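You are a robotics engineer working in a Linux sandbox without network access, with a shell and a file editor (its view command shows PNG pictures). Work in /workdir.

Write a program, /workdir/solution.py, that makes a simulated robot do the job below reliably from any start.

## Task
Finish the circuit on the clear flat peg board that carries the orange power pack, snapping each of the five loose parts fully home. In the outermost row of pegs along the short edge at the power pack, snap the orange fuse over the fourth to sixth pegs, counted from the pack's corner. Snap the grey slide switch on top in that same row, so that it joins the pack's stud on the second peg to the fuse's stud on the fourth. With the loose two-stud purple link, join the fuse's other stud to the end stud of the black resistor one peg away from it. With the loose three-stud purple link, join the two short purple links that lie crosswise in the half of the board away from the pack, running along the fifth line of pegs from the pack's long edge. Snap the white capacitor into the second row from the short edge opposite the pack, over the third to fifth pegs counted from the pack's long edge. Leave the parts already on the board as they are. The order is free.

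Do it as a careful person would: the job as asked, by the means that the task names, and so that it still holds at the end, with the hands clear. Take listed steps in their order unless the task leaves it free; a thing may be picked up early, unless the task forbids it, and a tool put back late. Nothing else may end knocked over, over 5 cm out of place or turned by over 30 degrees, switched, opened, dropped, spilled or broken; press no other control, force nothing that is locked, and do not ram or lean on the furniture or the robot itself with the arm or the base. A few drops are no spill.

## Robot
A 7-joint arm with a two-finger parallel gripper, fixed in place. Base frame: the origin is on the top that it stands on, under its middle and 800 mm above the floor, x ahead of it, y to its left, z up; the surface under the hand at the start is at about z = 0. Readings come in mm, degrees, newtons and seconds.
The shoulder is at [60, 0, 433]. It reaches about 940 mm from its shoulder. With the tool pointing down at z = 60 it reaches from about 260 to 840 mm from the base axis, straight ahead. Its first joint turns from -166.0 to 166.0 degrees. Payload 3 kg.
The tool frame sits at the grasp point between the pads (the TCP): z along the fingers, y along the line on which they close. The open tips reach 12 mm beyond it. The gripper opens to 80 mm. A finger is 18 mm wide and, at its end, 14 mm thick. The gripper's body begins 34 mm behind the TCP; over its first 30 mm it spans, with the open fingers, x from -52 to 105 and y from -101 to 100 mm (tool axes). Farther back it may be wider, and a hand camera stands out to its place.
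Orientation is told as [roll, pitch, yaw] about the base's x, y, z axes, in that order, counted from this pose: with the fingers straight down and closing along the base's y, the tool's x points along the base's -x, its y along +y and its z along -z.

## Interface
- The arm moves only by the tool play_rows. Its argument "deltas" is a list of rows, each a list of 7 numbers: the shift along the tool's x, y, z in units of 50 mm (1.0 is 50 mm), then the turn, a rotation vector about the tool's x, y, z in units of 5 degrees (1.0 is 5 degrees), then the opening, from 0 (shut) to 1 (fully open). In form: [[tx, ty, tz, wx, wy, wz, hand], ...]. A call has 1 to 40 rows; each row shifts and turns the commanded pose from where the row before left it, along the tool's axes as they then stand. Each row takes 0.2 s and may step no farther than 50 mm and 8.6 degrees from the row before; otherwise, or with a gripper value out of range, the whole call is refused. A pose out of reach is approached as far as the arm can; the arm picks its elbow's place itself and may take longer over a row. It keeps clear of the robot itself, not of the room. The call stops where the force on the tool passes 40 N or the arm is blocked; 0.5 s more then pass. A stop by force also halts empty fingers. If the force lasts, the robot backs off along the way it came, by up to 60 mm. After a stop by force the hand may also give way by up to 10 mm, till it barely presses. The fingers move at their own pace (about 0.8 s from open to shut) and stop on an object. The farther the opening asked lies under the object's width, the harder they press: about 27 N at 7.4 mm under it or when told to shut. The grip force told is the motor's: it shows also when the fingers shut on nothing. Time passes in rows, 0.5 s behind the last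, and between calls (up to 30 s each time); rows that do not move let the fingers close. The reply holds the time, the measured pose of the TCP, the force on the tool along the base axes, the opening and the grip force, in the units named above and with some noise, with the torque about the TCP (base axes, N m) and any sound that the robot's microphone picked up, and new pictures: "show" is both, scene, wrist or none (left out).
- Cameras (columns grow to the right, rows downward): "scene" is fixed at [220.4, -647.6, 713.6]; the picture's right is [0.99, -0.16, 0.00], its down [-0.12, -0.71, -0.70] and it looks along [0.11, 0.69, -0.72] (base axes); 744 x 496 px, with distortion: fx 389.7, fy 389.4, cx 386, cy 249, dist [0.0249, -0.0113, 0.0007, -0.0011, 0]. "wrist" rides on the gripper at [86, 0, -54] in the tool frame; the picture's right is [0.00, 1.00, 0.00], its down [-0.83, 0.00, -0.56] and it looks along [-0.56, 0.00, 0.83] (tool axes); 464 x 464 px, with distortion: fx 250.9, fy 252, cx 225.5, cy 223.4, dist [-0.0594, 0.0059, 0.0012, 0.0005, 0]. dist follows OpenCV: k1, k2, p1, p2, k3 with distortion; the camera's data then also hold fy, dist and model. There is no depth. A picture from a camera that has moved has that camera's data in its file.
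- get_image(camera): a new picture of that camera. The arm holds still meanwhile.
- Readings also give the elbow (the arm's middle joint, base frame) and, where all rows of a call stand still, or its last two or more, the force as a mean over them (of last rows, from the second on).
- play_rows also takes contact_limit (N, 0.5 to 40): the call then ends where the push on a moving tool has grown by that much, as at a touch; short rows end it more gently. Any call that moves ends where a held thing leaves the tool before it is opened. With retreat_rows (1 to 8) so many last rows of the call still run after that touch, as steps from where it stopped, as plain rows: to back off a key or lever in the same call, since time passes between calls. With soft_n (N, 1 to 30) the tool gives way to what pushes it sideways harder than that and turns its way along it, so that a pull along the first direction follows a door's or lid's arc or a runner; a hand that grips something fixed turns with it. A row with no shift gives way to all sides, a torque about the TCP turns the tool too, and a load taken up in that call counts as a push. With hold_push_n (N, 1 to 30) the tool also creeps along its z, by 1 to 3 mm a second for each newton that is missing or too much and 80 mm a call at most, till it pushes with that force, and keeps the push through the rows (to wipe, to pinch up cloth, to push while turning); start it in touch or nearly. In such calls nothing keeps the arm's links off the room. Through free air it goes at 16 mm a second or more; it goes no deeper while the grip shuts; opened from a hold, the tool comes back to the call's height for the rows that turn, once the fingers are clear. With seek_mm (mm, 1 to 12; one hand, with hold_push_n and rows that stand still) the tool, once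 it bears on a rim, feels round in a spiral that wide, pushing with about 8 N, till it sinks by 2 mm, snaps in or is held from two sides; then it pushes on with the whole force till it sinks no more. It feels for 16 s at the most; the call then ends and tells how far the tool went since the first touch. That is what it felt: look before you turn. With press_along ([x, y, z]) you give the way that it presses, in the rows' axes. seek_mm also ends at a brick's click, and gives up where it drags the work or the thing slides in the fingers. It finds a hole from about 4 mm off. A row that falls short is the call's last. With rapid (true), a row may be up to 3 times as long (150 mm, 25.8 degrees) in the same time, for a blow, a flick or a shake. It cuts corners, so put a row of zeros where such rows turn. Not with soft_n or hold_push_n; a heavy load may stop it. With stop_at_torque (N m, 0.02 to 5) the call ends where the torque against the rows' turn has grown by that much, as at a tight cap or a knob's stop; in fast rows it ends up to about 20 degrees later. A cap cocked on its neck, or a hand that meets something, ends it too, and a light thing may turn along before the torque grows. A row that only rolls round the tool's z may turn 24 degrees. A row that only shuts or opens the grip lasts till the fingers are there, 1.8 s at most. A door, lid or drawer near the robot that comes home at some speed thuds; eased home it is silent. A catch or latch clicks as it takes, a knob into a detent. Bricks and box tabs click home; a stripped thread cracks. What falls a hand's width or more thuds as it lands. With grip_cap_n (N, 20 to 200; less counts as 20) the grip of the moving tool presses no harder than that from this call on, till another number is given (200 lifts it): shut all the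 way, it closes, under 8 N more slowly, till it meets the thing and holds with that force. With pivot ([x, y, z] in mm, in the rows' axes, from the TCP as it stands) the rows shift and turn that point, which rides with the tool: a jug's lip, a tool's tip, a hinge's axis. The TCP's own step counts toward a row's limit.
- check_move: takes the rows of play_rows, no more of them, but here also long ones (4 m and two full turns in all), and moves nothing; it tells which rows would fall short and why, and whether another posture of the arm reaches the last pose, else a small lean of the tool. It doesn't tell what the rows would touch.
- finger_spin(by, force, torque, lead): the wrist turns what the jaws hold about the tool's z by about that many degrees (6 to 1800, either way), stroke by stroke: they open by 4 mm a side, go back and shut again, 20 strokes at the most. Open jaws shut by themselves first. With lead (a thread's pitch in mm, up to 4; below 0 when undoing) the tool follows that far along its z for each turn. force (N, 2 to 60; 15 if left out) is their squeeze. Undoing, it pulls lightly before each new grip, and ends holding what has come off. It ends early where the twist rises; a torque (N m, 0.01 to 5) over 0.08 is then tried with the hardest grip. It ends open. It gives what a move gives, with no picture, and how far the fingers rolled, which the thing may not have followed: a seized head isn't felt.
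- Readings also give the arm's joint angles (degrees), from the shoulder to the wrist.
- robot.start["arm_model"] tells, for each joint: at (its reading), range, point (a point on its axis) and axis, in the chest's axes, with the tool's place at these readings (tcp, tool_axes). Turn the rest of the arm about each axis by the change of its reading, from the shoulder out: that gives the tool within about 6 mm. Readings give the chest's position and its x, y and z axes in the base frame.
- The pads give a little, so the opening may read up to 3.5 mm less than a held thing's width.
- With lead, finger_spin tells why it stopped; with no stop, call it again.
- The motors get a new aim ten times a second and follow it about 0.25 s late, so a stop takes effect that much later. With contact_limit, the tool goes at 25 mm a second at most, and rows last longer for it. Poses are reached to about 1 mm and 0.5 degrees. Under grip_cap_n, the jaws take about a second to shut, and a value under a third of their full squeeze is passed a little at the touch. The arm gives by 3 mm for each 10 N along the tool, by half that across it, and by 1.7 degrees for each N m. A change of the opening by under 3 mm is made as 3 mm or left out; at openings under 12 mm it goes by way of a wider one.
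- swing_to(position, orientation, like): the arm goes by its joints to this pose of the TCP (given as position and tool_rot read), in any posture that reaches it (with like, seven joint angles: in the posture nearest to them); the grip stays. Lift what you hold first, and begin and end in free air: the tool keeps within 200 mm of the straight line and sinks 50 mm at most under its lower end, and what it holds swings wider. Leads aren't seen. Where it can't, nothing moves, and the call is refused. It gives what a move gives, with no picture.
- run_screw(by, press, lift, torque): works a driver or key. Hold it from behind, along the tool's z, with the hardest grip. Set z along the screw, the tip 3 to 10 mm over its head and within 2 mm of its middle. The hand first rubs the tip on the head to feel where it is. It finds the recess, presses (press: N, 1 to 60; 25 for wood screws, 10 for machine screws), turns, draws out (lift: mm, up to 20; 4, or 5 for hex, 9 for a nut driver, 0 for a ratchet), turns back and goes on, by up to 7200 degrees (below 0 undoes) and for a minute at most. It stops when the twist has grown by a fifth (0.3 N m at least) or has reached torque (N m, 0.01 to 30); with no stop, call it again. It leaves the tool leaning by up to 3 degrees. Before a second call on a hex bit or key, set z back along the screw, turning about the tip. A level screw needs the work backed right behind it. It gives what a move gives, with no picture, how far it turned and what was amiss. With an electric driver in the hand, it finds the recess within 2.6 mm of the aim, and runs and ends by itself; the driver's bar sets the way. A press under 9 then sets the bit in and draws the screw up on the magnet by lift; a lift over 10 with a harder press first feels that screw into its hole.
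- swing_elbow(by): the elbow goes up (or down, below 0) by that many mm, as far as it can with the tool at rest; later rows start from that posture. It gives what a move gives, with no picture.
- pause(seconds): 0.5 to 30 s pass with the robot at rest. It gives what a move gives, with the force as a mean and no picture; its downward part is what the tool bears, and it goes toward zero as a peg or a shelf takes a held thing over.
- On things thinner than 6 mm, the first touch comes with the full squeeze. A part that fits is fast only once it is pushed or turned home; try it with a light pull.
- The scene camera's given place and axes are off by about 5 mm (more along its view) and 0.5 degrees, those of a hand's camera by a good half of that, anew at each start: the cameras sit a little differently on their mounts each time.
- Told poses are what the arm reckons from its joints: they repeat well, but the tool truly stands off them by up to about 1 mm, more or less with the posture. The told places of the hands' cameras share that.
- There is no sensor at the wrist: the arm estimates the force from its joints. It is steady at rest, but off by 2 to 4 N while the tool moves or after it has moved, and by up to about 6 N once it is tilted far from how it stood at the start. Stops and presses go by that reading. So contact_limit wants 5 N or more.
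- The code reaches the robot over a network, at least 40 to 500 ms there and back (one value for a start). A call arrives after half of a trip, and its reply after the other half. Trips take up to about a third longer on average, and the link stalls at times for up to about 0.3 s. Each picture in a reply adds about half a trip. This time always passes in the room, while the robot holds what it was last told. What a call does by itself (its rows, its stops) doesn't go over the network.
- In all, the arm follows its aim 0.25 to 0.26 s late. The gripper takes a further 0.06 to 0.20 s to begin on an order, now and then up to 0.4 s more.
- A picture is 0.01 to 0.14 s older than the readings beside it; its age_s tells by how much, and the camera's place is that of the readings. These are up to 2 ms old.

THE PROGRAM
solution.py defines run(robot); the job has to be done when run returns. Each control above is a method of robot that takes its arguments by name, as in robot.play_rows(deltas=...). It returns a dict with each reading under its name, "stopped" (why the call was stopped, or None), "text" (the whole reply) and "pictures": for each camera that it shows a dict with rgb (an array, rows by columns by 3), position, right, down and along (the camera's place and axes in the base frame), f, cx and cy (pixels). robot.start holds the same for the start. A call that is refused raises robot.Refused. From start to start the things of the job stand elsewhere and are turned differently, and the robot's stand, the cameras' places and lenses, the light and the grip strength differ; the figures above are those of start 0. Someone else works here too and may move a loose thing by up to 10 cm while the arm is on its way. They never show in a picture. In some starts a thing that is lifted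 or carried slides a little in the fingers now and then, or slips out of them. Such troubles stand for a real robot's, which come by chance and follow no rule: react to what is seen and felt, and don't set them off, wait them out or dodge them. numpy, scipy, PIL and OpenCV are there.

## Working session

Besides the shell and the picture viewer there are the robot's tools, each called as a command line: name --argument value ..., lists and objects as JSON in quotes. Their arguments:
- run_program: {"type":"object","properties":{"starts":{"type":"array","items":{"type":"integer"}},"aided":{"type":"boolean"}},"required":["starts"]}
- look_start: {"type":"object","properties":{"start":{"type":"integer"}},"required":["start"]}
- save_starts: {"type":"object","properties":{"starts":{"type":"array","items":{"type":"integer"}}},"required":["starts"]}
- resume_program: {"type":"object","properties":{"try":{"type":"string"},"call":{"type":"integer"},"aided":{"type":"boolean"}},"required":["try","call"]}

Start 0 reads:
t: 0.0
position: [464.2, -167.8, 296.3]
tool_rot: [0.0, 0.1, 0.0]
force: [0.0, 0.0, 0.0]
moment: [0.0, 0.0, 0.0]
gripper_width: 79.9
grip_force: 0.0
joint angles: [-20.5, -6.0, -2.0, 148.1, -0.4, 38.0, -22.3]
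elbow: [104.9, -20.0, 756.1]
chest position: [-0.0, 0.0, 432.9]
chest axes: [[1.0, 0.0, 0.0], [0.0, 1.0, 0.0], [0.0, 0.0, 1.0]]
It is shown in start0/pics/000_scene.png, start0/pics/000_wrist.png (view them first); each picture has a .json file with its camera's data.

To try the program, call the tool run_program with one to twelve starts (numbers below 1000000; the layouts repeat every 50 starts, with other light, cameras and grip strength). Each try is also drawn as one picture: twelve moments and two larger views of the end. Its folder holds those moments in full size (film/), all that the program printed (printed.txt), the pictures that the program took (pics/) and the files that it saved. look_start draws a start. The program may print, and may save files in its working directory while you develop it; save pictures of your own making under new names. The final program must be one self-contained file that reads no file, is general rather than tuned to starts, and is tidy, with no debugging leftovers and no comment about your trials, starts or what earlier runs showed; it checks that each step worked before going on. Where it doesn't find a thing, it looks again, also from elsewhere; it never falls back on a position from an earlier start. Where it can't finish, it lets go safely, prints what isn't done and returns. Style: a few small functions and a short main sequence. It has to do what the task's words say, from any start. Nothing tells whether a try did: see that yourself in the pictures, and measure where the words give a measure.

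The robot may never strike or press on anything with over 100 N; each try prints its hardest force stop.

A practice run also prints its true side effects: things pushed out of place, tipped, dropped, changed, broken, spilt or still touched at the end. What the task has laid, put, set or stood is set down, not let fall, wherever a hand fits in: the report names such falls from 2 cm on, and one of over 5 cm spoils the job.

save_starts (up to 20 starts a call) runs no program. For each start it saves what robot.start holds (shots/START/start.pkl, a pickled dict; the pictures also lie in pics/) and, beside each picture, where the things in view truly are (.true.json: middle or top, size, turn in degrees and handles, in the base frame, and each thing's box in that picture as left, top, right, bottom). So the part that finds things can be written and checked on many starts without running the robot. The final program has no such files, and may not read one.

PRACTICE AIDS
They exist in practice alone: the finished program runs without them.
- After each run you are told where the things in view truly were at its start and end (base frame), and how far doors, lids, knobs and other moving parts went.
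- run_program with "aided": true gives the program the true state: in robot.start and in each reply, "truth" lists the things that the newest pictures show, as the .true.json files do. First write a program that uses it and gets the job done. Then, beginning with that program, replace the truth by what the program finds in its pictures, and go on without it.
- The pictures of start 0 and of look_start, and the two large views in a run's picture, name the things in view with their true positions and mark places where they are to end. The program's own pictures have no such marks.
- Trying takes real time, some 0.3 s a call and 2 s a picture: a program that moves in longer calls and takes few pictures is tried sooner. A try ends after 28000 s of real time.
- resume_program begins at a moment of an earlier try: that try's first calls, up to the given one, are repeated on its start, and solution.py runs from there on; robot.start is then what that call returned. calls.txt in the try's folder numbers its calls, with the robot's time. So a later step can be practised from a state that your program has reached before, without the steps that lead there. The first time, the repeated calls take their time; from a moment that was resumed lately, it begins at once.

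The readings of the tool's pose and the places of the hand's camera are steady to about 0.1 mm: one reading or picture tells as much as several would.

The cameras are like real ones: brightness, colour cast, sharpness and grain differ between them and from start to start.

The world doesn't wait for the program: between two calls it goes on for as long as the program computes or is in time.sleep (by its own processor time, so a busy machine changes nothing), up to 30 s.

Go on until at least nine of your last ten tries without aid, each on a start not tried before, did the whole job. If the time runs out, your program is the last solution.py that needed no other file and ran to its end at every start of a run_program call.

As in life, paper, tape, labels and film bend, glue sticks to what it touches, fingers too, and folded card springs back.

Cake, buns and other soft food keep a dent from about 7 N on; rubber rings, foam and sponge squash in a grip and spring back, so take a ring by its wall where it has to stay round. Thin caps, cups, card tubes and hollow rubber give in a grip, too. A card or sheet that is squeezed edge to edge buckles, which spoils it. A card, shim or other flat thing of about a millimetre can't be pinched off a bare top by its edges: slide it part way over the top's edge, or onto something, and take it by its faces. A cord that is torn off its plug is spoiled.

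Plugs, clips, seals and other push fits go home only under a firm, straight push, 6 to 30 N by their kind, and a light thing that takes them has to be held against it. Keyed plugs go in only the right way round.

```bash
cd /workdir; ls -laR . | head -50; cat start0/pics/*.json; nproc; free -g; python3 -c "import cv2, scipy, numpy; print(cv2.__version__, scipy.__version__, numpy.__version__)"; pip list 2>/dev/null
```

```text
.:
total 16
drwxr-xr-x  4 agent agent 4096 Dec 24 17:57 .
drwxr-xr-x 22 root  root  4096 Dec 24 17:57 ..
drwxr-xr-x  2 agent agent 4096 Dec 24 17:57 pics
drwxr-xr-x  3 agent agent 4096 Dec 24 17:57 start0

./pics:
total 8
drwxr-xr-x 2 agent agent 4096 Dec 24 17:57 .
drwxr-xr-x 4 agent agent 4096 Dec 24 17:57 ..

./start0:
total 12
drwxr-xr-x 3 agent agent 4096 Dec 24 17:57 .
drwxr-xr-x 4 agent agent 4096 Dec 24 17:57 ..
drwxr-xr-x 2 agent agent 4096 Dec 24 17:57 pics

./start0/pics:
total 780
drwxr-xr-x 2 agent agent   4096 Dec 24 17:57 .
drwxr-xr-x 3 agent agent   4096 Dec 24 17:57 ..
-rw-r--r-- 1 agent agent    274 Jan  1  1970 000_scene.json
-rw-r--r-- 1 agent agent 477280 Jan  1  1970 000_scene.png
-rw-r--r-- 1 agent agent    272 Jan  1  1970 000_wrist.json
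-rw-r--r-- 1 agent agent 301935 Jan  1  1970 000_wrist.png
{"position": [220.4, -647.6, 713.6], "right": [0.9869, -0.1611, 0.0], "down": [-0.1153, -0.7067, -0.698], "along": [0.1124, 0.6889, -0.7161], "f": 389.7, "cx": 386.0, "cy": 249.0, "fy": 389.4, "dist": [0.0249, -0.0113, 0.0007, -0.0011, 0], "model": "radial", "age_s": 0.032}{"position": [378.3, -167.8, 350.8], "right": [-0.0007, 1.0, -0.0002], "down": [0.8286, 0.0007, 0.5599], "along": [0.5599, 0.0002, -0.8286], "f": 250.9, "cx": 225.5, "cy": 223.4, "fy": 252.0, "dist": [-0.0594, 0.0059, 0.0012, 0.0005, 0], "model": "radial", "age_s": 0.023}2
               total        used        free      shared  buff/cache   available
Mem:               3           0           3           0           0           3
Swap:              0           0           0
4.12.0 1.16.1 2.3.5
```

View /workdir/start0/pics/000_scene.png

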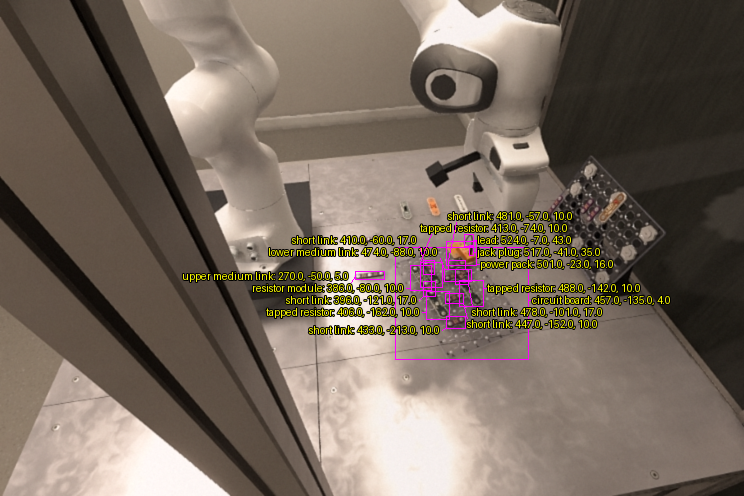

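View /workdir/start0/pics/000_wrist.png

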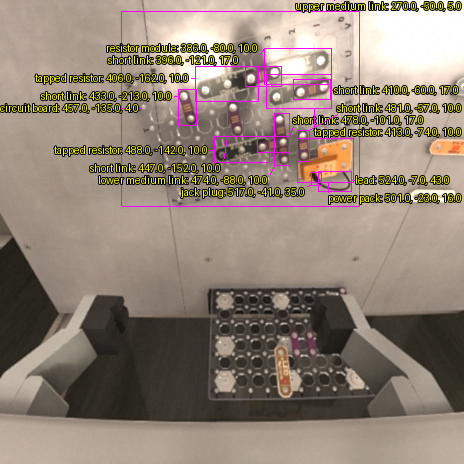

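save_starts --starts '[0,1,2,3,4,5,6,7,8,9,10,11,12,13,14,15,16,17,18,19]'

```text
shots/0: start.pkl, pics/000_scene.true.json, pics/000_wrist.true.json
shots/1: start.pkl, pics/000_scene.true.json, pics/000_wrist.true.json
shots/2: start.pkl, pics/000_scene.true.json, pics/000_wrist.true.json
shots/3: start.pkl, pics/000_scene.true.json, pics/000_wrist.true.json
shots/4: start.pkl, pics/000_scene.true.json, pics/000_wrist.true.json
shots/5: start.pkl, pics/000_scene.true.json, pics/000_wrist.true.json
shots/6: start.pkl, pics/000_scene.true.json, pics/000_wrist.true.json
shots/7: start.pkl, pics/000_scene.true.json, pics/000_wrist.true.json
shots/8: start.pkl, pics/000_scene.true.json, pics/000_wrist.true.json
shots/9: start.pkl, pics/000_scene.true.json, pics/000_wrist.true.json
shots/10: start.pkl, pics/000_scene.true.json, pics/000_wrist.true.json
shots/11: start.pkl, pics/000_scene.true.json, pics/000_wrist.true.json
shots/12: start.pkl, pics/000_scene.true.json, pics/000_wrist.true.json
shots/13: start.pkl, pics/000_scene.true.json, pics/000_wrist.true.json
shots/14: start.pkl, pics/000_scene.true.json, pics/000_wrist.true.json
shots/15: start.pkl, pics/000_scene.true.json, pics/000_wrist.true.json
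shots/16: start.pkl, pics/000_scene.true.json, pics/000_wrist.true.json
shots/17: start.pkl, pics/000_scene.true.json, pics/000_wrist.true.json
shots/18: start.pkl, pics/000_scene.true.json, pics/000_wrist.true.json
shots/19: start.pkl, pics/000_scene.true.json, pics/000_wrist.true.json
```

look_start --start 1

```text
t: 0.0
position: [466.5, 237.8, 288.2]
tool_rot: [0.0, 0.0, -0.1]
force: [0.0, 0.0, 0.0]
moment: [0.0, 0.0, 0.0]
gripper_width: 80.0
grip_force: 0.0
joint angles: [29.1, 0.1, 1.2, 142.3, 0.0, 37.7, 30.3]
elbow: [130.9, 42.0, 749.2]
chest position: [0.0, 0.0, 433.1]
chest axes: [[1.0, 0.0, 0.0], [0.0, 1.0, 0.0], [0.0, 0.0, 1.0]]
pictures: runs/002_start1/pics/000_scene.png, runs/002_start1/pics/000_wrist.png
```

```bash
cd /workdir; ls -R shots/0 runs; cat shots/0/pics/000_scene.true.json; echo; cat shots/0/pics/000_wrist.true.json; python3 -c "
import pickle
d=pickle.load(open('shots/0/start.pkl','rb'))
for k,v in d.items():
    if k!='pictures': print(k,v)
for k,v in d['pictures'].items():
    print(k,{a:(b if a!='rgb' else b.shape) for a,b in v.items()})
"
```

```text
runs:
002_start1

runs/002_start1:
pics

runs/002_start1/pics:
000_scene.json
000_scene.png
000_wrist.json
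000_wrist.png

shots/0:
pics
start.pkl

shots/0/pics:
000_scene.json
000_scene.png
000_scene.true.json
000_wrist.json
000_wrist.png
000_wrist.true.json
{"time_s": 0.0, "things": [{"name": "circuit board", "centre": [457.0, -135.0, 4.0], "size": [195.0, 279.0, 7.0], "yaw": -166.0, "tilt": 0, "foot_top_z": [0.0, 7.0], "box": [395, 247, 528, 359]}, {"name": "short link", "centre": [478.0, -101.0, 17.0], "size": [13.0, 42.0, 10.0], "yaw": -166.0, "tilt": 0, "foot_top_z": [12.0, 22.0], "box": [455, 269, 468, 284]}, {"name": "short link", "centre": [447.0, -152.0, 10.0], "size": [42.0, 13.0, 10.0], "yaw": -166.0, "tilt": 0, "foot_top_z": [5.0, 15.0], "box": [445, 293, 463, 303]}, {"name": "tapped resistor", "centre": [488.0, -142.0, 10.0], "size": [22.0, 78.0, 10.0], "yaw": -166.0, "tilt": 0, "foot_top_z": [5.0, 15.0], "box": [459, 280, 483, 306]}, {"name": "short link", "centre": [396.0, -121.0, 17.0], "size": [13.0, 42.0, 10.0], "yaw": -166.0, "tilt": 0, "foot_top_z": [12.0, 22.0], "box": [423, 281, 435, 296]}, {"name": "short link", "centre": [433.0, -213.0, 10.0], "size": [42.0, 13.0, 10.0], "yaw": -166.0, "tilt": 0, "foot_top_z": [5.0, 15.0], "box": [446, 316, 465, 328]}, {"name": "tapped resistor", "centre": [406.0, -162.0, 10.0], "size": [22.0, 78.0, 10.0], "yaw": -166.0, "tilt": 0, "foot_top_z": [5.0, 15.0], "box": [426, 291, 449, 319]}, {"name": "jack plug", "centre": [517.0, -41.0, 35.0], "size": [8.0, 8.0, 38.0], "yaw": -166.0, "tilt": 0, "foot_top_z": [16.0, 54.0], "box": [469, 245, 473, 255]}, {"name": "lower medium link", "centre": [474.0, -88.0, 10.0], "size": [70.0, 13.0, 10.0], "yaw": -166.0, "tilt": 0, "foot_top_z": [5.0, 15.0], "box": [444, 269, 471, 281]}, {"name": "short link", "centre": [410.0, -60.0, 17.0], "size": [13.0, 42.0, 10.0], "yaw": -166.0, "tilt":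 0, "foot_top_z": [12.0, 22.0], "box": [423, 260, 434, 274]}, {"name": "lead", "centre": [524.0, -7.0, 43.0], "corners": [[528.0, 14.0, 25.0], [518.0, 8.0, 10.0], [517.0, -41.0, 54.0], [517.0, -41.0, 54.0]], "top_z": 63.0, "box": [464, 234, 473, 246]}, {"name": "tapped resistor", "centre": [413.0, -74.0, 10.0], "size": [22.0, 78.0, 10.0], "yaw": -166.0, "tilt": 0, "foot_top_z": [5.0, 15.0], "box": [420, 262, 442, 287]}, {"name": "short link", "centre": [481.0, -57.0, 10.0], "size": [42.0, 13.0, 10.0], "yaw": -166.0, "tilt": 0, "foot_top_z": [5.0, 15.0], "box": [448, 260, 465, 269]}, {"name": "resistor module", "centre": [386.0, -80.0, 10.0], "size": [22.0, 78.0, 10.0], "yaw": -166.0, "tilt": 0, "foot_top_z": [5.0, 15.0], "box": [410, 265, 431, 290]}, {"name": "power pack", "centre": [501.0, -23.0, 16.0], "size": [47.0, 77.0, 23.0], "yaw": -166.0, "tilt": 0, "foot_top_z": [5.0, 28.0], "box": [446, 241, 476, 265]}, {"name": "upper medium link", "centre": [270.0, -50.0, 5.0], "size": [13.0, 70.0, 10.0], "yaw": -90.0, "tilt": 0, "foot_top_z": [0.0, 10.0], "box": [355, 271, 384, 279]}]}
{"time_s": 0.0, "things": [{"name": "circuit board", "centre": [457.0, -135.0, 4.0], "size": [195.0, 279.0, 7.0], "yaw": -166.0, "tilt": 0, "foot_top_z": [0.0, 7.0], "box": [121, 11, 359, 206]}, {"name": "short link", "centre": [478.0, -101.0, 17.0], "size": [13.0, 42.0, 10.0], "yaw": -166.0, "tilt": 0, "foot_top_z": [12.0, 22.0], "box": [257, 136, 289, 152]}, {"name": "short link", "centre": [447.0, -152.0, 10.0], "size": [42.0, 13.0, 10.0], "yaw": -166.0, "tilt": 0, "foot_top_z": [5.0, 15.0], "box": [227, 101, 243, 136]}, {"name": "tapped resistor", "centre": [488.0, -142.0, 10.0], "size": [22.0, 78.0, 10.0], "yaw": -166.0, "tilt": 0, "foot_top_z": [5.0, 15.0], "box": [214, 136, 269, 162]},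 {"name": "short link", "centre": [396.0, -121.0, 17.0], "size": [13.0, 42.0, 10.0], "yaw": -166.0, "tilt": 0, "foot_top_z": [12.0, 22.0], "box": [245, 66, 281, 86]}, {"name": "short link", "centre": [433.0, -213.0, 10.0], "size": [42.0, 13.0, 10.0], "yaw": -166.0, "tilt": 0, "foot_top_z": [5.0, 15.0], "box": [178, 89, 196, 125]}, {"name": "tapped resistor", "centre": [406.0, -162.0, 10.0], "size": [22.0, 78.0, 10.0], "yaw": -166.0, "tilt": 0, "foot_top_z": [5.0, 15.0], "box": [195, 66, 258, 101]}, {"name": "jack plug", "centre": [517.0, -41.0, 35.0], "size": [8.0, 8.0, 38.0], "yaw": -166.0, "tilt": 0, "foot_top_z": [16.0, 54.0], "box": [311, 172, 321, 185]}, {"name": "lower medium link", "centre": [474.0, -88.0, 10.0], "size": [70.0, 13.0, 10.0], "yaw": -166.0, "tilt": 0, "foot_top_z": [5.0, 15.0], "box": [274, 113, 289, 165]}, {"name": "short link", "centre": [410.0, -60.0, 17.0], "size": [13.0, 42.0, 10.0], "yaw": -166.0, "tilt": 0, "foot_top_z": [12.0, 22.0], "box": [293, 79, 330, 99]}, {"name": "lead", "centre": [524.0, -7.0, 43.0], "corners": [[528.0, 14.0, 25.0], [518.0, 8.0, 10.0], [517.0, -41.0, 54.0], [517.0, -41.0, 54.0]], "top_z": 63.0, "box": [318, 171, 351, 191]}, {"name": "tapped resistor", "centre": [413.0, -74.0, 10.0], "size": [22.0, 78.0, 10.0], "yaw": -166.0, "tilt": 0, "foot_top_z": [5.0, 15.0], "box": [266, 74, 331, 108]}, {"name": "short link", "centre": [481.0, -57.0, 10.0], "size": [42.0, 13.0, 10.0], "yaw": -166.0, "tilt": 0, "foot_top_z": [5.0, 15.0], "box": [297, 130, 309, 161]}, {"name": "resistor module", "centre": [386.0, -80.0, 10.0], "size": [22.0, 78.0, 10.0], "yaw": -166.0, "tilt": 0, "foot_top_z": [5.0, 15.0], "box": [264, 48, 331, 84]}, {"name": "power pack", "centre": [501.0, -23.0, 16.0], "size": [47.0, 77.0, 23.0], "yaw": -166.0, "tilt":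 0, "foot_top_z": [5.0, 28.0], "box": [297, 138, 353, 182]}, {"name": "upper medium link", "centre": [270.0, -50.0, 5.0], "size": [13.0, 70.0, 10.0], "yaw": -90.0, "tilt": 0, "foot_top_z": [0.0, 10.0], "box": [327, -26, 341, -18]}]}stopped None
text t: 0.0
position: [464.2, -167.8, 296.3]
tool_rot: [0.0, 0.1, 0.0]
force: [0.0, 0.0, 0.0]
moment: [0.0, 0.0, 0.0]
gripper_width: 79.9
grip_force: 0.0
joint angles: [-20.5, -6.0, -2.0, 148.1, -0.4, 38.0, -22.3]
elbow: [104.9, -20.0, 756.1]
chest position: [-0.0, 0.0, 432.9]
chest axes: [[1.0, 0.0, 0.0], [0.0, 1.0, 0.0], [0.0, 0.0, 1.0]]
t 0.0
position [464.2, -167.8, 296.3]
tool_rot [0.0, 0.1, 0.0]
force [0.0, 0.0, 0.0]
moment [0.0, 0.0, 0.0]
gripper_width 79.9
grip_force 0.0
joint angles [-20.5, -6.0, -2.0, 148.1, -0.4, 38.0, -22.3]
elbow [104.9, -20.0, 756.1]
chest position [-0.0, 0.0, 432.9]
chest axes [[1.0, 0.0, 0.0], [0.0, 1.0, 0.0], [0.0, 0.0, 1.0]]
arm_model {'at': [-20.53, -5.99, -2.03, 148.08, -0.37, 38.02, -22.3], 'range': [[-164.0, 164.0], [-99.0, 99.0], [-164.0, 164.0], [6.0, 174.0], [-164.0, 164.0], [-33.0, 179.0], [-209.0, 119.0]], 'point': [[60.0, 0.0, 0.0], [60.0, 0.0, 0.0], [29.1, 11.6, 314.3], [104.9, -19.9, 322.9], [383.2, -134.5, 70.6], [383.2, -134.5, 70.6], [464.5, -167.8, -36.5]], 'axis': [[0.0, 0.0, 1.0], [0.3507, 0.9365, 0.0], [-0.0978, 0.0366, 0.9945], [0.3834, 0.9236, 0.0037], [0.5686, -0.2329, -0.789], [0.3787, 0.9255, -0.0003], [-0.0019, 0.0005, -1.0]], 'slides': [False, False, False, False, False, False, False], 'tcp': [464.3, -167.7, -136.5], 'tool_axes': [[-1.0, -0.0007, 0.0019], [-0.0007, 1.0, 0.0005], [-0.0019, 0.0005, -1.0]]}
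scene {'position': array([ 220.4, -647.6,  713.6]), 'right': array([ 0.9869, -0.1611,  0.    ]), 'down': array([-0.1153, -0.7067, -0.698 ]), 'along': array([ 0.1124,  0.6889, -0.7161]), 'f': 389.7, 'cx': 386.0, 'cy': 249.0, 'fy': 389.4, 'dist': array([ 0.0249, -0.0113,  0.0007, -0.0011,  0.    ]), 'model': 'radial', 'age_s': 0.032, 'rgb': (496, 744, 3)}
wrist {'position': array([ 378.3, -167.8,  350.8]), 'right': array([-7.e-04,  1.e+00, -2.e-04]), 'down': array([8.286e-01, 7.000e-04, 5.599e-01]), 'along': array([ 5.599e-01,  2.000e-04, -8.286e-01]), 'f': 250.9, 'cx': 225.5, 'cy': 223.4, 'fy': 252.0, 'dist': array([-0.0594,  0.0059,  0.0012,  0.0005,  0.    ]), 'model': 'radial', 'age_s': 0.023, 'rgb': (464, 464, 3)}
```

View /workdir/runs/002_start1/pics/000_scene.png

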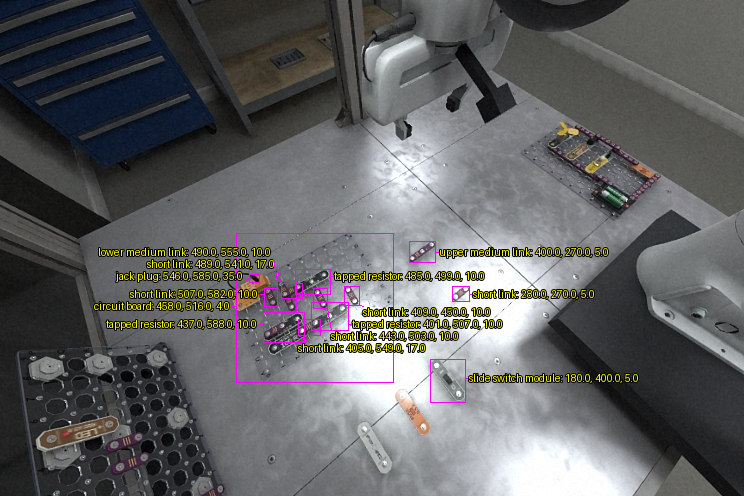

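View /workdir/runs/002_start1/pics/000_wrist.png

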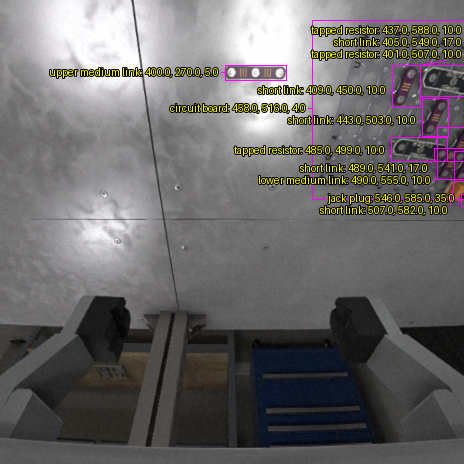

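```bash
cd /workdir; python3 -c "
import json,pickle
for s in range(20):
    d=pickle.load(open(f'shots/{s}/start.pkl','rb'))
    print('==',s,d['position'],d['tool_rot'], d['pictures']['scene']['position'], d['pictures']['scene']['f'],d['pictures']['wrist']['f'],d['pictures']['wrist']['rgb'].shape)
    seen={}
    for c in ['scene','wrist']:
        t=json.load(open(f'shots/{s}/pics/000_{c}.true.json'))
        for x in t['things']:
            if 'centre' in x: seen[(x['name'],tuple(x['centre']))]=x
    for k,x in seen.items():
        if x['name'] in('circuit board','power pack') or x.get('foot_top_z',[9])[0]<2 or x['name'] not in ('short link','tapped resistor','jack plug','lower medium link','lead','resistor module'):
            print('  ',x['name'],x['centre'],x.get('size'),x.get('yaw'),x.get('tilt'))
"
mkdir -p tmp; python3 -c "
import pickle,cv2,numpy as np
for k in range(5):
    ims=[pickle.load(open(f'shots/{s}/start.pkl','rb'))['pictures']['scene']['rgb'] for s in range(4*k,4*k+4)]
    im=np.vstack([np.hstack(ims[:2]),np.hstack(ims[2:])])
    cv2.imwrite(f'tmp/sc{k}.png',im[:,:,::-1])
"
```

```text
== 0 [464.2, -167.8, 296.3] [0.0, 0.1, 0.0] [ 220.4 -647.6  713.6] 389.7 250.9 (464, 464, 3)
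   circuit board [457.0, -135.0, 4.0] [195.0, 279.0, 7.0] -166.0 0
   power pack [501.0, -23.0, 16.0] [47.0, 77.0, 23.0] -166.0 0
   upper medium link [270.0, -50.0, 5.0] [13.0, 70.0, 10.0] -90.0 0
== 1 [466.5, 237.8, 288.2] [0.0, 0.0, -0.1] [221.3 499.  553. ] 272.2 250.9 (464, 464, 3)
   circuit board [458.0, 516.0, 4.0] [195.0, 279.0, 7.0] 175.0 0
   upper medium link [400.0, 270.0, 5.0] [13.0, 70.0, 10.0] 0.0 0
   short link [280.0, 270.0, 5.0] [13.0, 42.0, 10.0] 0.0 0
   slide switch module [180.0, 400.0, 5.0] [78.0, 22.0, 10.0] 0.0 0
== 2 [312.7, 448.9, 199.8] [0.1, 0.0, 0.0] [ 219.9 -497.2  553.9] 333.5 250.9 (464, 464, 3)
   circuit board [608.0, -16.0, 4.0] [195.0, 279.0, 7.0] -109.0 0
   main switch [400.0, 273.0, 12.0] None None None
   slide switch module [400.0, 270.0, 5.0] [78.0, 22.0, 10.0] -90.0 0
   fuse module [480.0, 270.0, 5.0] [78.0, 22.0, 10.0] -90.0 0
   short link [270.0, 170.0, 5.0] [13.0, 42.0, 10.0] -90.0 0
   capacitor module [560.0, 270.0, 6.0] [78.0, 22.0, 11.0] -90.0 0
   upper medium link [270.0, 50.0, 5.0] [13.0, 70.0, 10.0] -90.0 0
== 3 [342.6, 343.5, 290.6] [0.0, 0.1, -0.1] [  52.3 -647.4  715.4] 316.4 250.9 (464, 464, 3)
   circuit board [759.0, 273.0, 4.0] [195.0, 279.0, 7.0] -128.0 0
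   slide switch module [552.0, 368.0, 5.0] [78.0, 22.0, 10.0] -45.0 0
   short link [530.0, 205.0, 5.0] [13.0, 42.0, 10.0] -45.0 0
   fuse module [608.0, 424.0, 5.0] [78.0, 22.0, 10.0] -45.0 0
== 4 [-22.7, 373.7, 266.4] [0.0, 0.0, 0.0] [400.1 648.3 713. ] 307.2 250.9 (464, 464, 3)
   circuit board [544.0, 656.0, 4.0] [195.0, 279.0, 7.0] -171.0 0
   slide switch module [130.0, 450.0, 5.0] [78.0, 22.0, 10.0] 0.0 0
   fuse module [130.0, 530.0, 5.0] [78.0, 22.0, 10.0] 0.0 0
   short link [230.0, 320.0, 5.0] [13.0, 42.0, 10.0] 0.0 0
   capacitor module [130.0, 610.0, 6.0] [78.0, 22.0, 11.0] 0.0 0
== 5 [-91.7, 322.8, 289.0] [0.0, 0.1, 0.0] [398.9 499.3 712.8] 280.0 250.9 (464, 464, 3)
   circuit board [537.0, 601.0, 4.0] [195.0, 279.0, 7.0] 113.0 0
   slide switch module [130.0, 550.0, 5.0] [78.0, 22.0, 10.0] 0.0 0
   short link [230.0, 420.0, 5.0] [13.0, 42.0, 10.0] 0.0 0
== 6 [488.8, 246.1, 198.1] [0.0, 0.0, 0.0] [ 221.4 -646.9  555.4] 313.0 250.9 (464, 464, 3)
   circuit board [585.0, 567.0, 4.0] [195.0, 279.0, 7.0] 174.0 0
   upper medium link [400.0, 470.0, 5.0] [13.0, 70.0, 10.0] 0.0 0
   fan [428.0, -35.0, 51.0] None None None
   fan motor [428.0, -35.0, 29.0] [22.0, 78.0, 34.0] 0.0 0
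   six-stud link [358.0, -7.0, 10.0] [154.0, 13.0, 10.0] 0.0 0
   green led module [372.0, -35.0, 18.0] [22.0, 78.0, 12.0] 0.0 0
   short link [280.0, 470.0, 5.0] [13.0, 42.0, 10.0] 0.0 0
   lamp module [316.0, -35.0, 29.0] [22.0, 78.0, 33.0] 0.0 0
   practice board [330.0, -35.0, 4.0] [279.0, 195.0, 7.0] 0.0 0
   battery [232.0, 33.0, 19.0] [50.0, 14.0, 14.0] 0.0 0
   fan key [428.0, -91.0, 20.0] None None None
== 7 [232.0, 435.0, 270.3] [-0.1, 0.0, 0.1] [400.4 648.2 553.1] 345.4 250.9 (464, 464, 3)
   circuit board [352.0, -77.0, 4.0] [195.0, 279.0, 7.0] 65.0 0
   main switch [400.0, 323.0, 12.0] None None None
   slide switch module [400.0, 320.0, 5.0] [78.0, 22.0, 10.0] -90.0 0
   short link [270.0, 220.0, 5.0] [13.0, 42.0, 10.0] -90.0 0
   fuse module [480.0, 320.0, 5.0] [78.0, 22.0, 10.0] -90.0 0
   upper medium link [270.0, 100.0, 5.0] [13.0, 70.0, 10.0] -90.0 0
   capacitor module [560.0, 320.0, 6.0] [78.0, 22.0, 11.0] -90.0 0
== 8 [-81.2, 326.1, 276.4] [0.0, 0.1, 0.0] [399.5 648.4 713. ] 385.8 250.9 (464, 464, 3)
   circuit board [592.0, 557.0, 4.0] [195.0, 279.0, 7.0] -171.0 0
   slide switch module [180.0, 500.0, 5.0] [78.0, 22.0, 10.0] 0.0 0
== 9 [508.0, 43.3, 227.4] [0.0, 0.0, 0.0] [ 50.2 646.9 554.5] 389.7 250.9 (464, 464, 3)
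   circuit board [474.0, -287.0, 4.0] [195.0, 279.0, 7.0] -51.0 0
   fuse module [480.0, 170.0, 5.0] [78.0, 22.0, 10.0] -90.0 0
   capacitor module [560.0, 170.0, 6.0] [78.0, 22.0, 11.0] -90.0 0
   main switch [400.0, 173.0, 12.0] None None None
   slide switch module [400.0, 170.0, 5.0] [78.0, 22.0, 10.0] -90.0 0
   short link [270.0, 70.0, 5.0] [13.0, 42.0, 10.0] -90.0 0
   medium link [781.0, 72.0, 43.0] [13.0, 70.0, 10.0] -90.0 72
   red led module [815.0, -68.0, 150.0] [22.0, 78.0, 12.0] -90.0 72
   upper medium link [270.0, -50.0, 5.0] [13.0, 70.0, 10.0] -90.0 0
== 10 [403.0, -169.7, 276.8] [0.0, 0.1, 0.0] [  50.9 -498.7  713. ] 300.4 250.9 (464, 464, 3)
   circuit board [235.0, -529.0, 4.0] [195.0, 279.0, 7.0] 148.0 0
   main switch [441.0, -125.0, 12.0] None None None
   slide switch module [438.0, -127.0, 5.0] [78.0, 22.0, 10.0] -135.0 0
   fuse module [495.0, -184.0, 5.0] [78.0, 22.0, 10.0] -135.0 0
   short link [276.0, -106.0, 5.0] [13.0, 42.0, 10.0] -135.0 0
   capacitor module [552.0, -240.0, 6.0] [78.0, 22.0, 11.0] -135.0 0
   upper medium link [191.0, -191.0, 5.0] [13.0, 70.0, 10.0] -135.0 0
   power pack [346.0, -482.0, 16.0] [47.0, 77.0, 23.0] 148.0 0
   medium link [639.0, -466.0, 43.0] [13.0, 70.0, 10.0] -135.0 72
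== 11 [388.6, 325.5, 222.3] [0.0, 0.0, 0.0] [ 51.4 649.3 713. ] 353.0 250.9 (464, 464, 3)
   circuit board [562.0, 598.0, 4.0] [195.0, 279.0, 7.0] -90.0 0
   upper medium link [350.0, 420.0, 5.0] [13.0, 70.0, 10.0] 0.0 0
   short link [230.0, 420.0, 5.0] [13.0, 42.0, 10.0] 0.0 0
   slide switch module [130.0, 550.0, 5.0] [78.0, 22.0, 10.0] 0.0 0
== 12 [507.2, -35.6, 229.6] [0.0, 0.1, -0.1] [221.7 647.7 554. ] 349.9 250.9 (464, 464, 3)
   circuit board [583.0, 41.0, 4.0] [195.0, 279.0, 7.0] 91.0 0
   power pack [682.0, -27.0, 16.0] [47.0, 77.0, 23.0] 91.0 0
   red led module [815.0, -18.0, 150.0] [22.0, 78.0, 12.0] -90.0 72
== 13 [491.5, 199.9, 209.4] [0.0, 0.0, 0.0] [221.  648.8 713. ] 394.1 250.9 (464, 464, 3)
   circuit board [479.0, 560.0, 4.0] [195.0, 279.0, 7.0] 33.0 0
   upper medium link [350.0, 320.0, 5.0] [13.0, 70.0, 10.0] 0.0 0
   power pack [474.0, 440.0, 16.0] [47.0, 77.0, 23.0] 33.0 0
   short link [230.0, 320.0, 5.0] [13.0, 42.0, 10.0] 0.0 0
   fan [378.0, -185.0, 51.0] None None None
== 14 [419.1, 272.8, 223.8] [0.0, 0.0, 0.0] [ 222.1 -498.2  553.9] 295.6 250.9 (464, 464, 3)
   circuit board [847.0, 85.0, 4.0] [195.0, 279.0, 7.0] -103.0 0
   short link [530.0, 205.0, 5.0] [13.0, 42.0, 10.0] -45.0 0
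   main switch [549.0, 370.0, 12.0] None None None
   slide switch module [552.0, 368.0, 5.0] [78.0, 22.0, 10.0] -45.0 0
   fuse module [608.0, 424.0, 5.0] [78.0, 22.0, 10.0] -45.0 0
   upper medium link [615.0, 120.0, 5.0] [13.0, 70.0, 10.0] -45.0 0
   capacitor module [665.0, 481.0, 6.0] [78.0, 22.0, 11.0] -45.0 0
   power pack [766.0, 174.0, 16.0] [47.0, 77.0, 23.0] -103.0 0
== 15 [478.9, -76.8, 269.3] [0.0, 0.0, 0.0] [  52.  -649.7  713.2] 297.7 250.9 (464, 464, 3)
   circuit board [229.0, -502.0, 4.0] [195.0, 279.0, 7.0] 110.0 0
   main switch [441.0, -125.0, 12.0] None None None
   slide switch module [438.0, -127.0, 5.0] [78.0, 22.0, 10.0] -135.0 0
   fuse module [495.0, -184.0, 5.0] [78.0, 22.0, 10.0] -135.0 0
   capacitor module [552.0, -240.0, 6.0] [78.0, 22.0, 11.0] -135.0 0
   short link [276.0, -106.0, 5.0] [13.0, 42.0, 10.0] -135.0 0
   upper medium link [191.0, -191.0, 5.0] [13.0, 70.0, 10.0] -135.0 0
== 16 [508.7, 108.6, 254.5] [0.0, 0.0, 0.0] [221.1 647.6 553.7] 367.6 250.9 (464, 464, 3)
   circuit board [619.0, 203.0, 4.0] [195.0, 279.0, 7.0] -164.0 0
   red led module [815.0, 182.0, 150.0] [22.0, 78.0, 12.0] -90.0 72
   power pack [659.0, 317.0, 16.0] [47.0, 77.0, 23.0] -164.0 0
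== 17 [534.8, -166.1, 243.4] [0.0, 0.0, 0.0] [ 221.5 -499.1  713.1] 358.2 250.9 (464, 464, 3)
   circuit board [502.0, -55.0, 4.0] [195.0, 279.0, 7.0] -99.0 0
   power pack [416.0, 29.0, 16.0] [47.0, 77.0, 23.0] -99.0 0
   red led module [815.0, -18.0, 150.0] [22.0, 78.0, 12.0] -90.0 72
== 18 [538.9, -151.4, 197.5] [0.0, 0.0, 0.0] [220.8 647.3 714. ] 300.1 250.9 (464, 464, 3)
   circuit board [798.0, 142.0, 4.0] [195.0, 279.0, 7.0] -142.0 0
   upper medium link [615.0, 50.0, 5.0] [13.0, 70.0, 10.0] -45.0 0
   short link [530.0, 135.0, 5.0] [13.0, 42.0, 10.0] -45.0 0
   fan [278.0, -327.0, 51.0] None None None
   fan motor [278.0, -327.0, 29.0] [22.0, 78.0, 34.0] -45.0 0
   six-stud link [248.0, -258.0, 10.0] [154.0, 13.0, 10.0] -45.0 0
   green led module [238.0, -288.0, 18.0] [22.0, 78.0, 12.0] -45.0 0
   battery [187.0, -141.0, 19.0] [50.0, 14.0, 14.0] -45.0 0
   lamp module [199.0, -248.0, 29.0] [22.0, 78.0, 33.0] -45.0 0
   practice board [209.0, -258.0, 4.0] [279.0, 195.0, 7.0] -45.0 0
   battery [174.0, -154.0, 19.0] [50.0, 14.0, 14.0] 135.0 0
== 19 [386.1, 294.3, 277.2] [0.1, 0.0, 0.0] [ 52.  498.8 553.4] 292.9 250.9 (464, 464, 3)
   circuit board [522.0, -88.0, 4.0] [195.0, 279.0, 7.0] -8.0 0
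   main switch [400.0, 223.0, 12.0] None None None
   slide switch module [400.0, 220.0, 5.0] [78.0, 22.0, 10.0] -90.0 0
   fuse module [480.0, 220.0, 5.0] [78.0, 22.0, 10.0] -90.0 0
   capacitor module [560.0, 220.0, 6.0] [78.0, 22.0, 11.0] -90.0 0
   short link [270.0, 120.0, 5.0] [13.0, 42.0, 10.0] -90.0 0
   upper medium link [270.0, 0.0, 5.0] [13.0, 70.0, 10.0] -90.0 0
```

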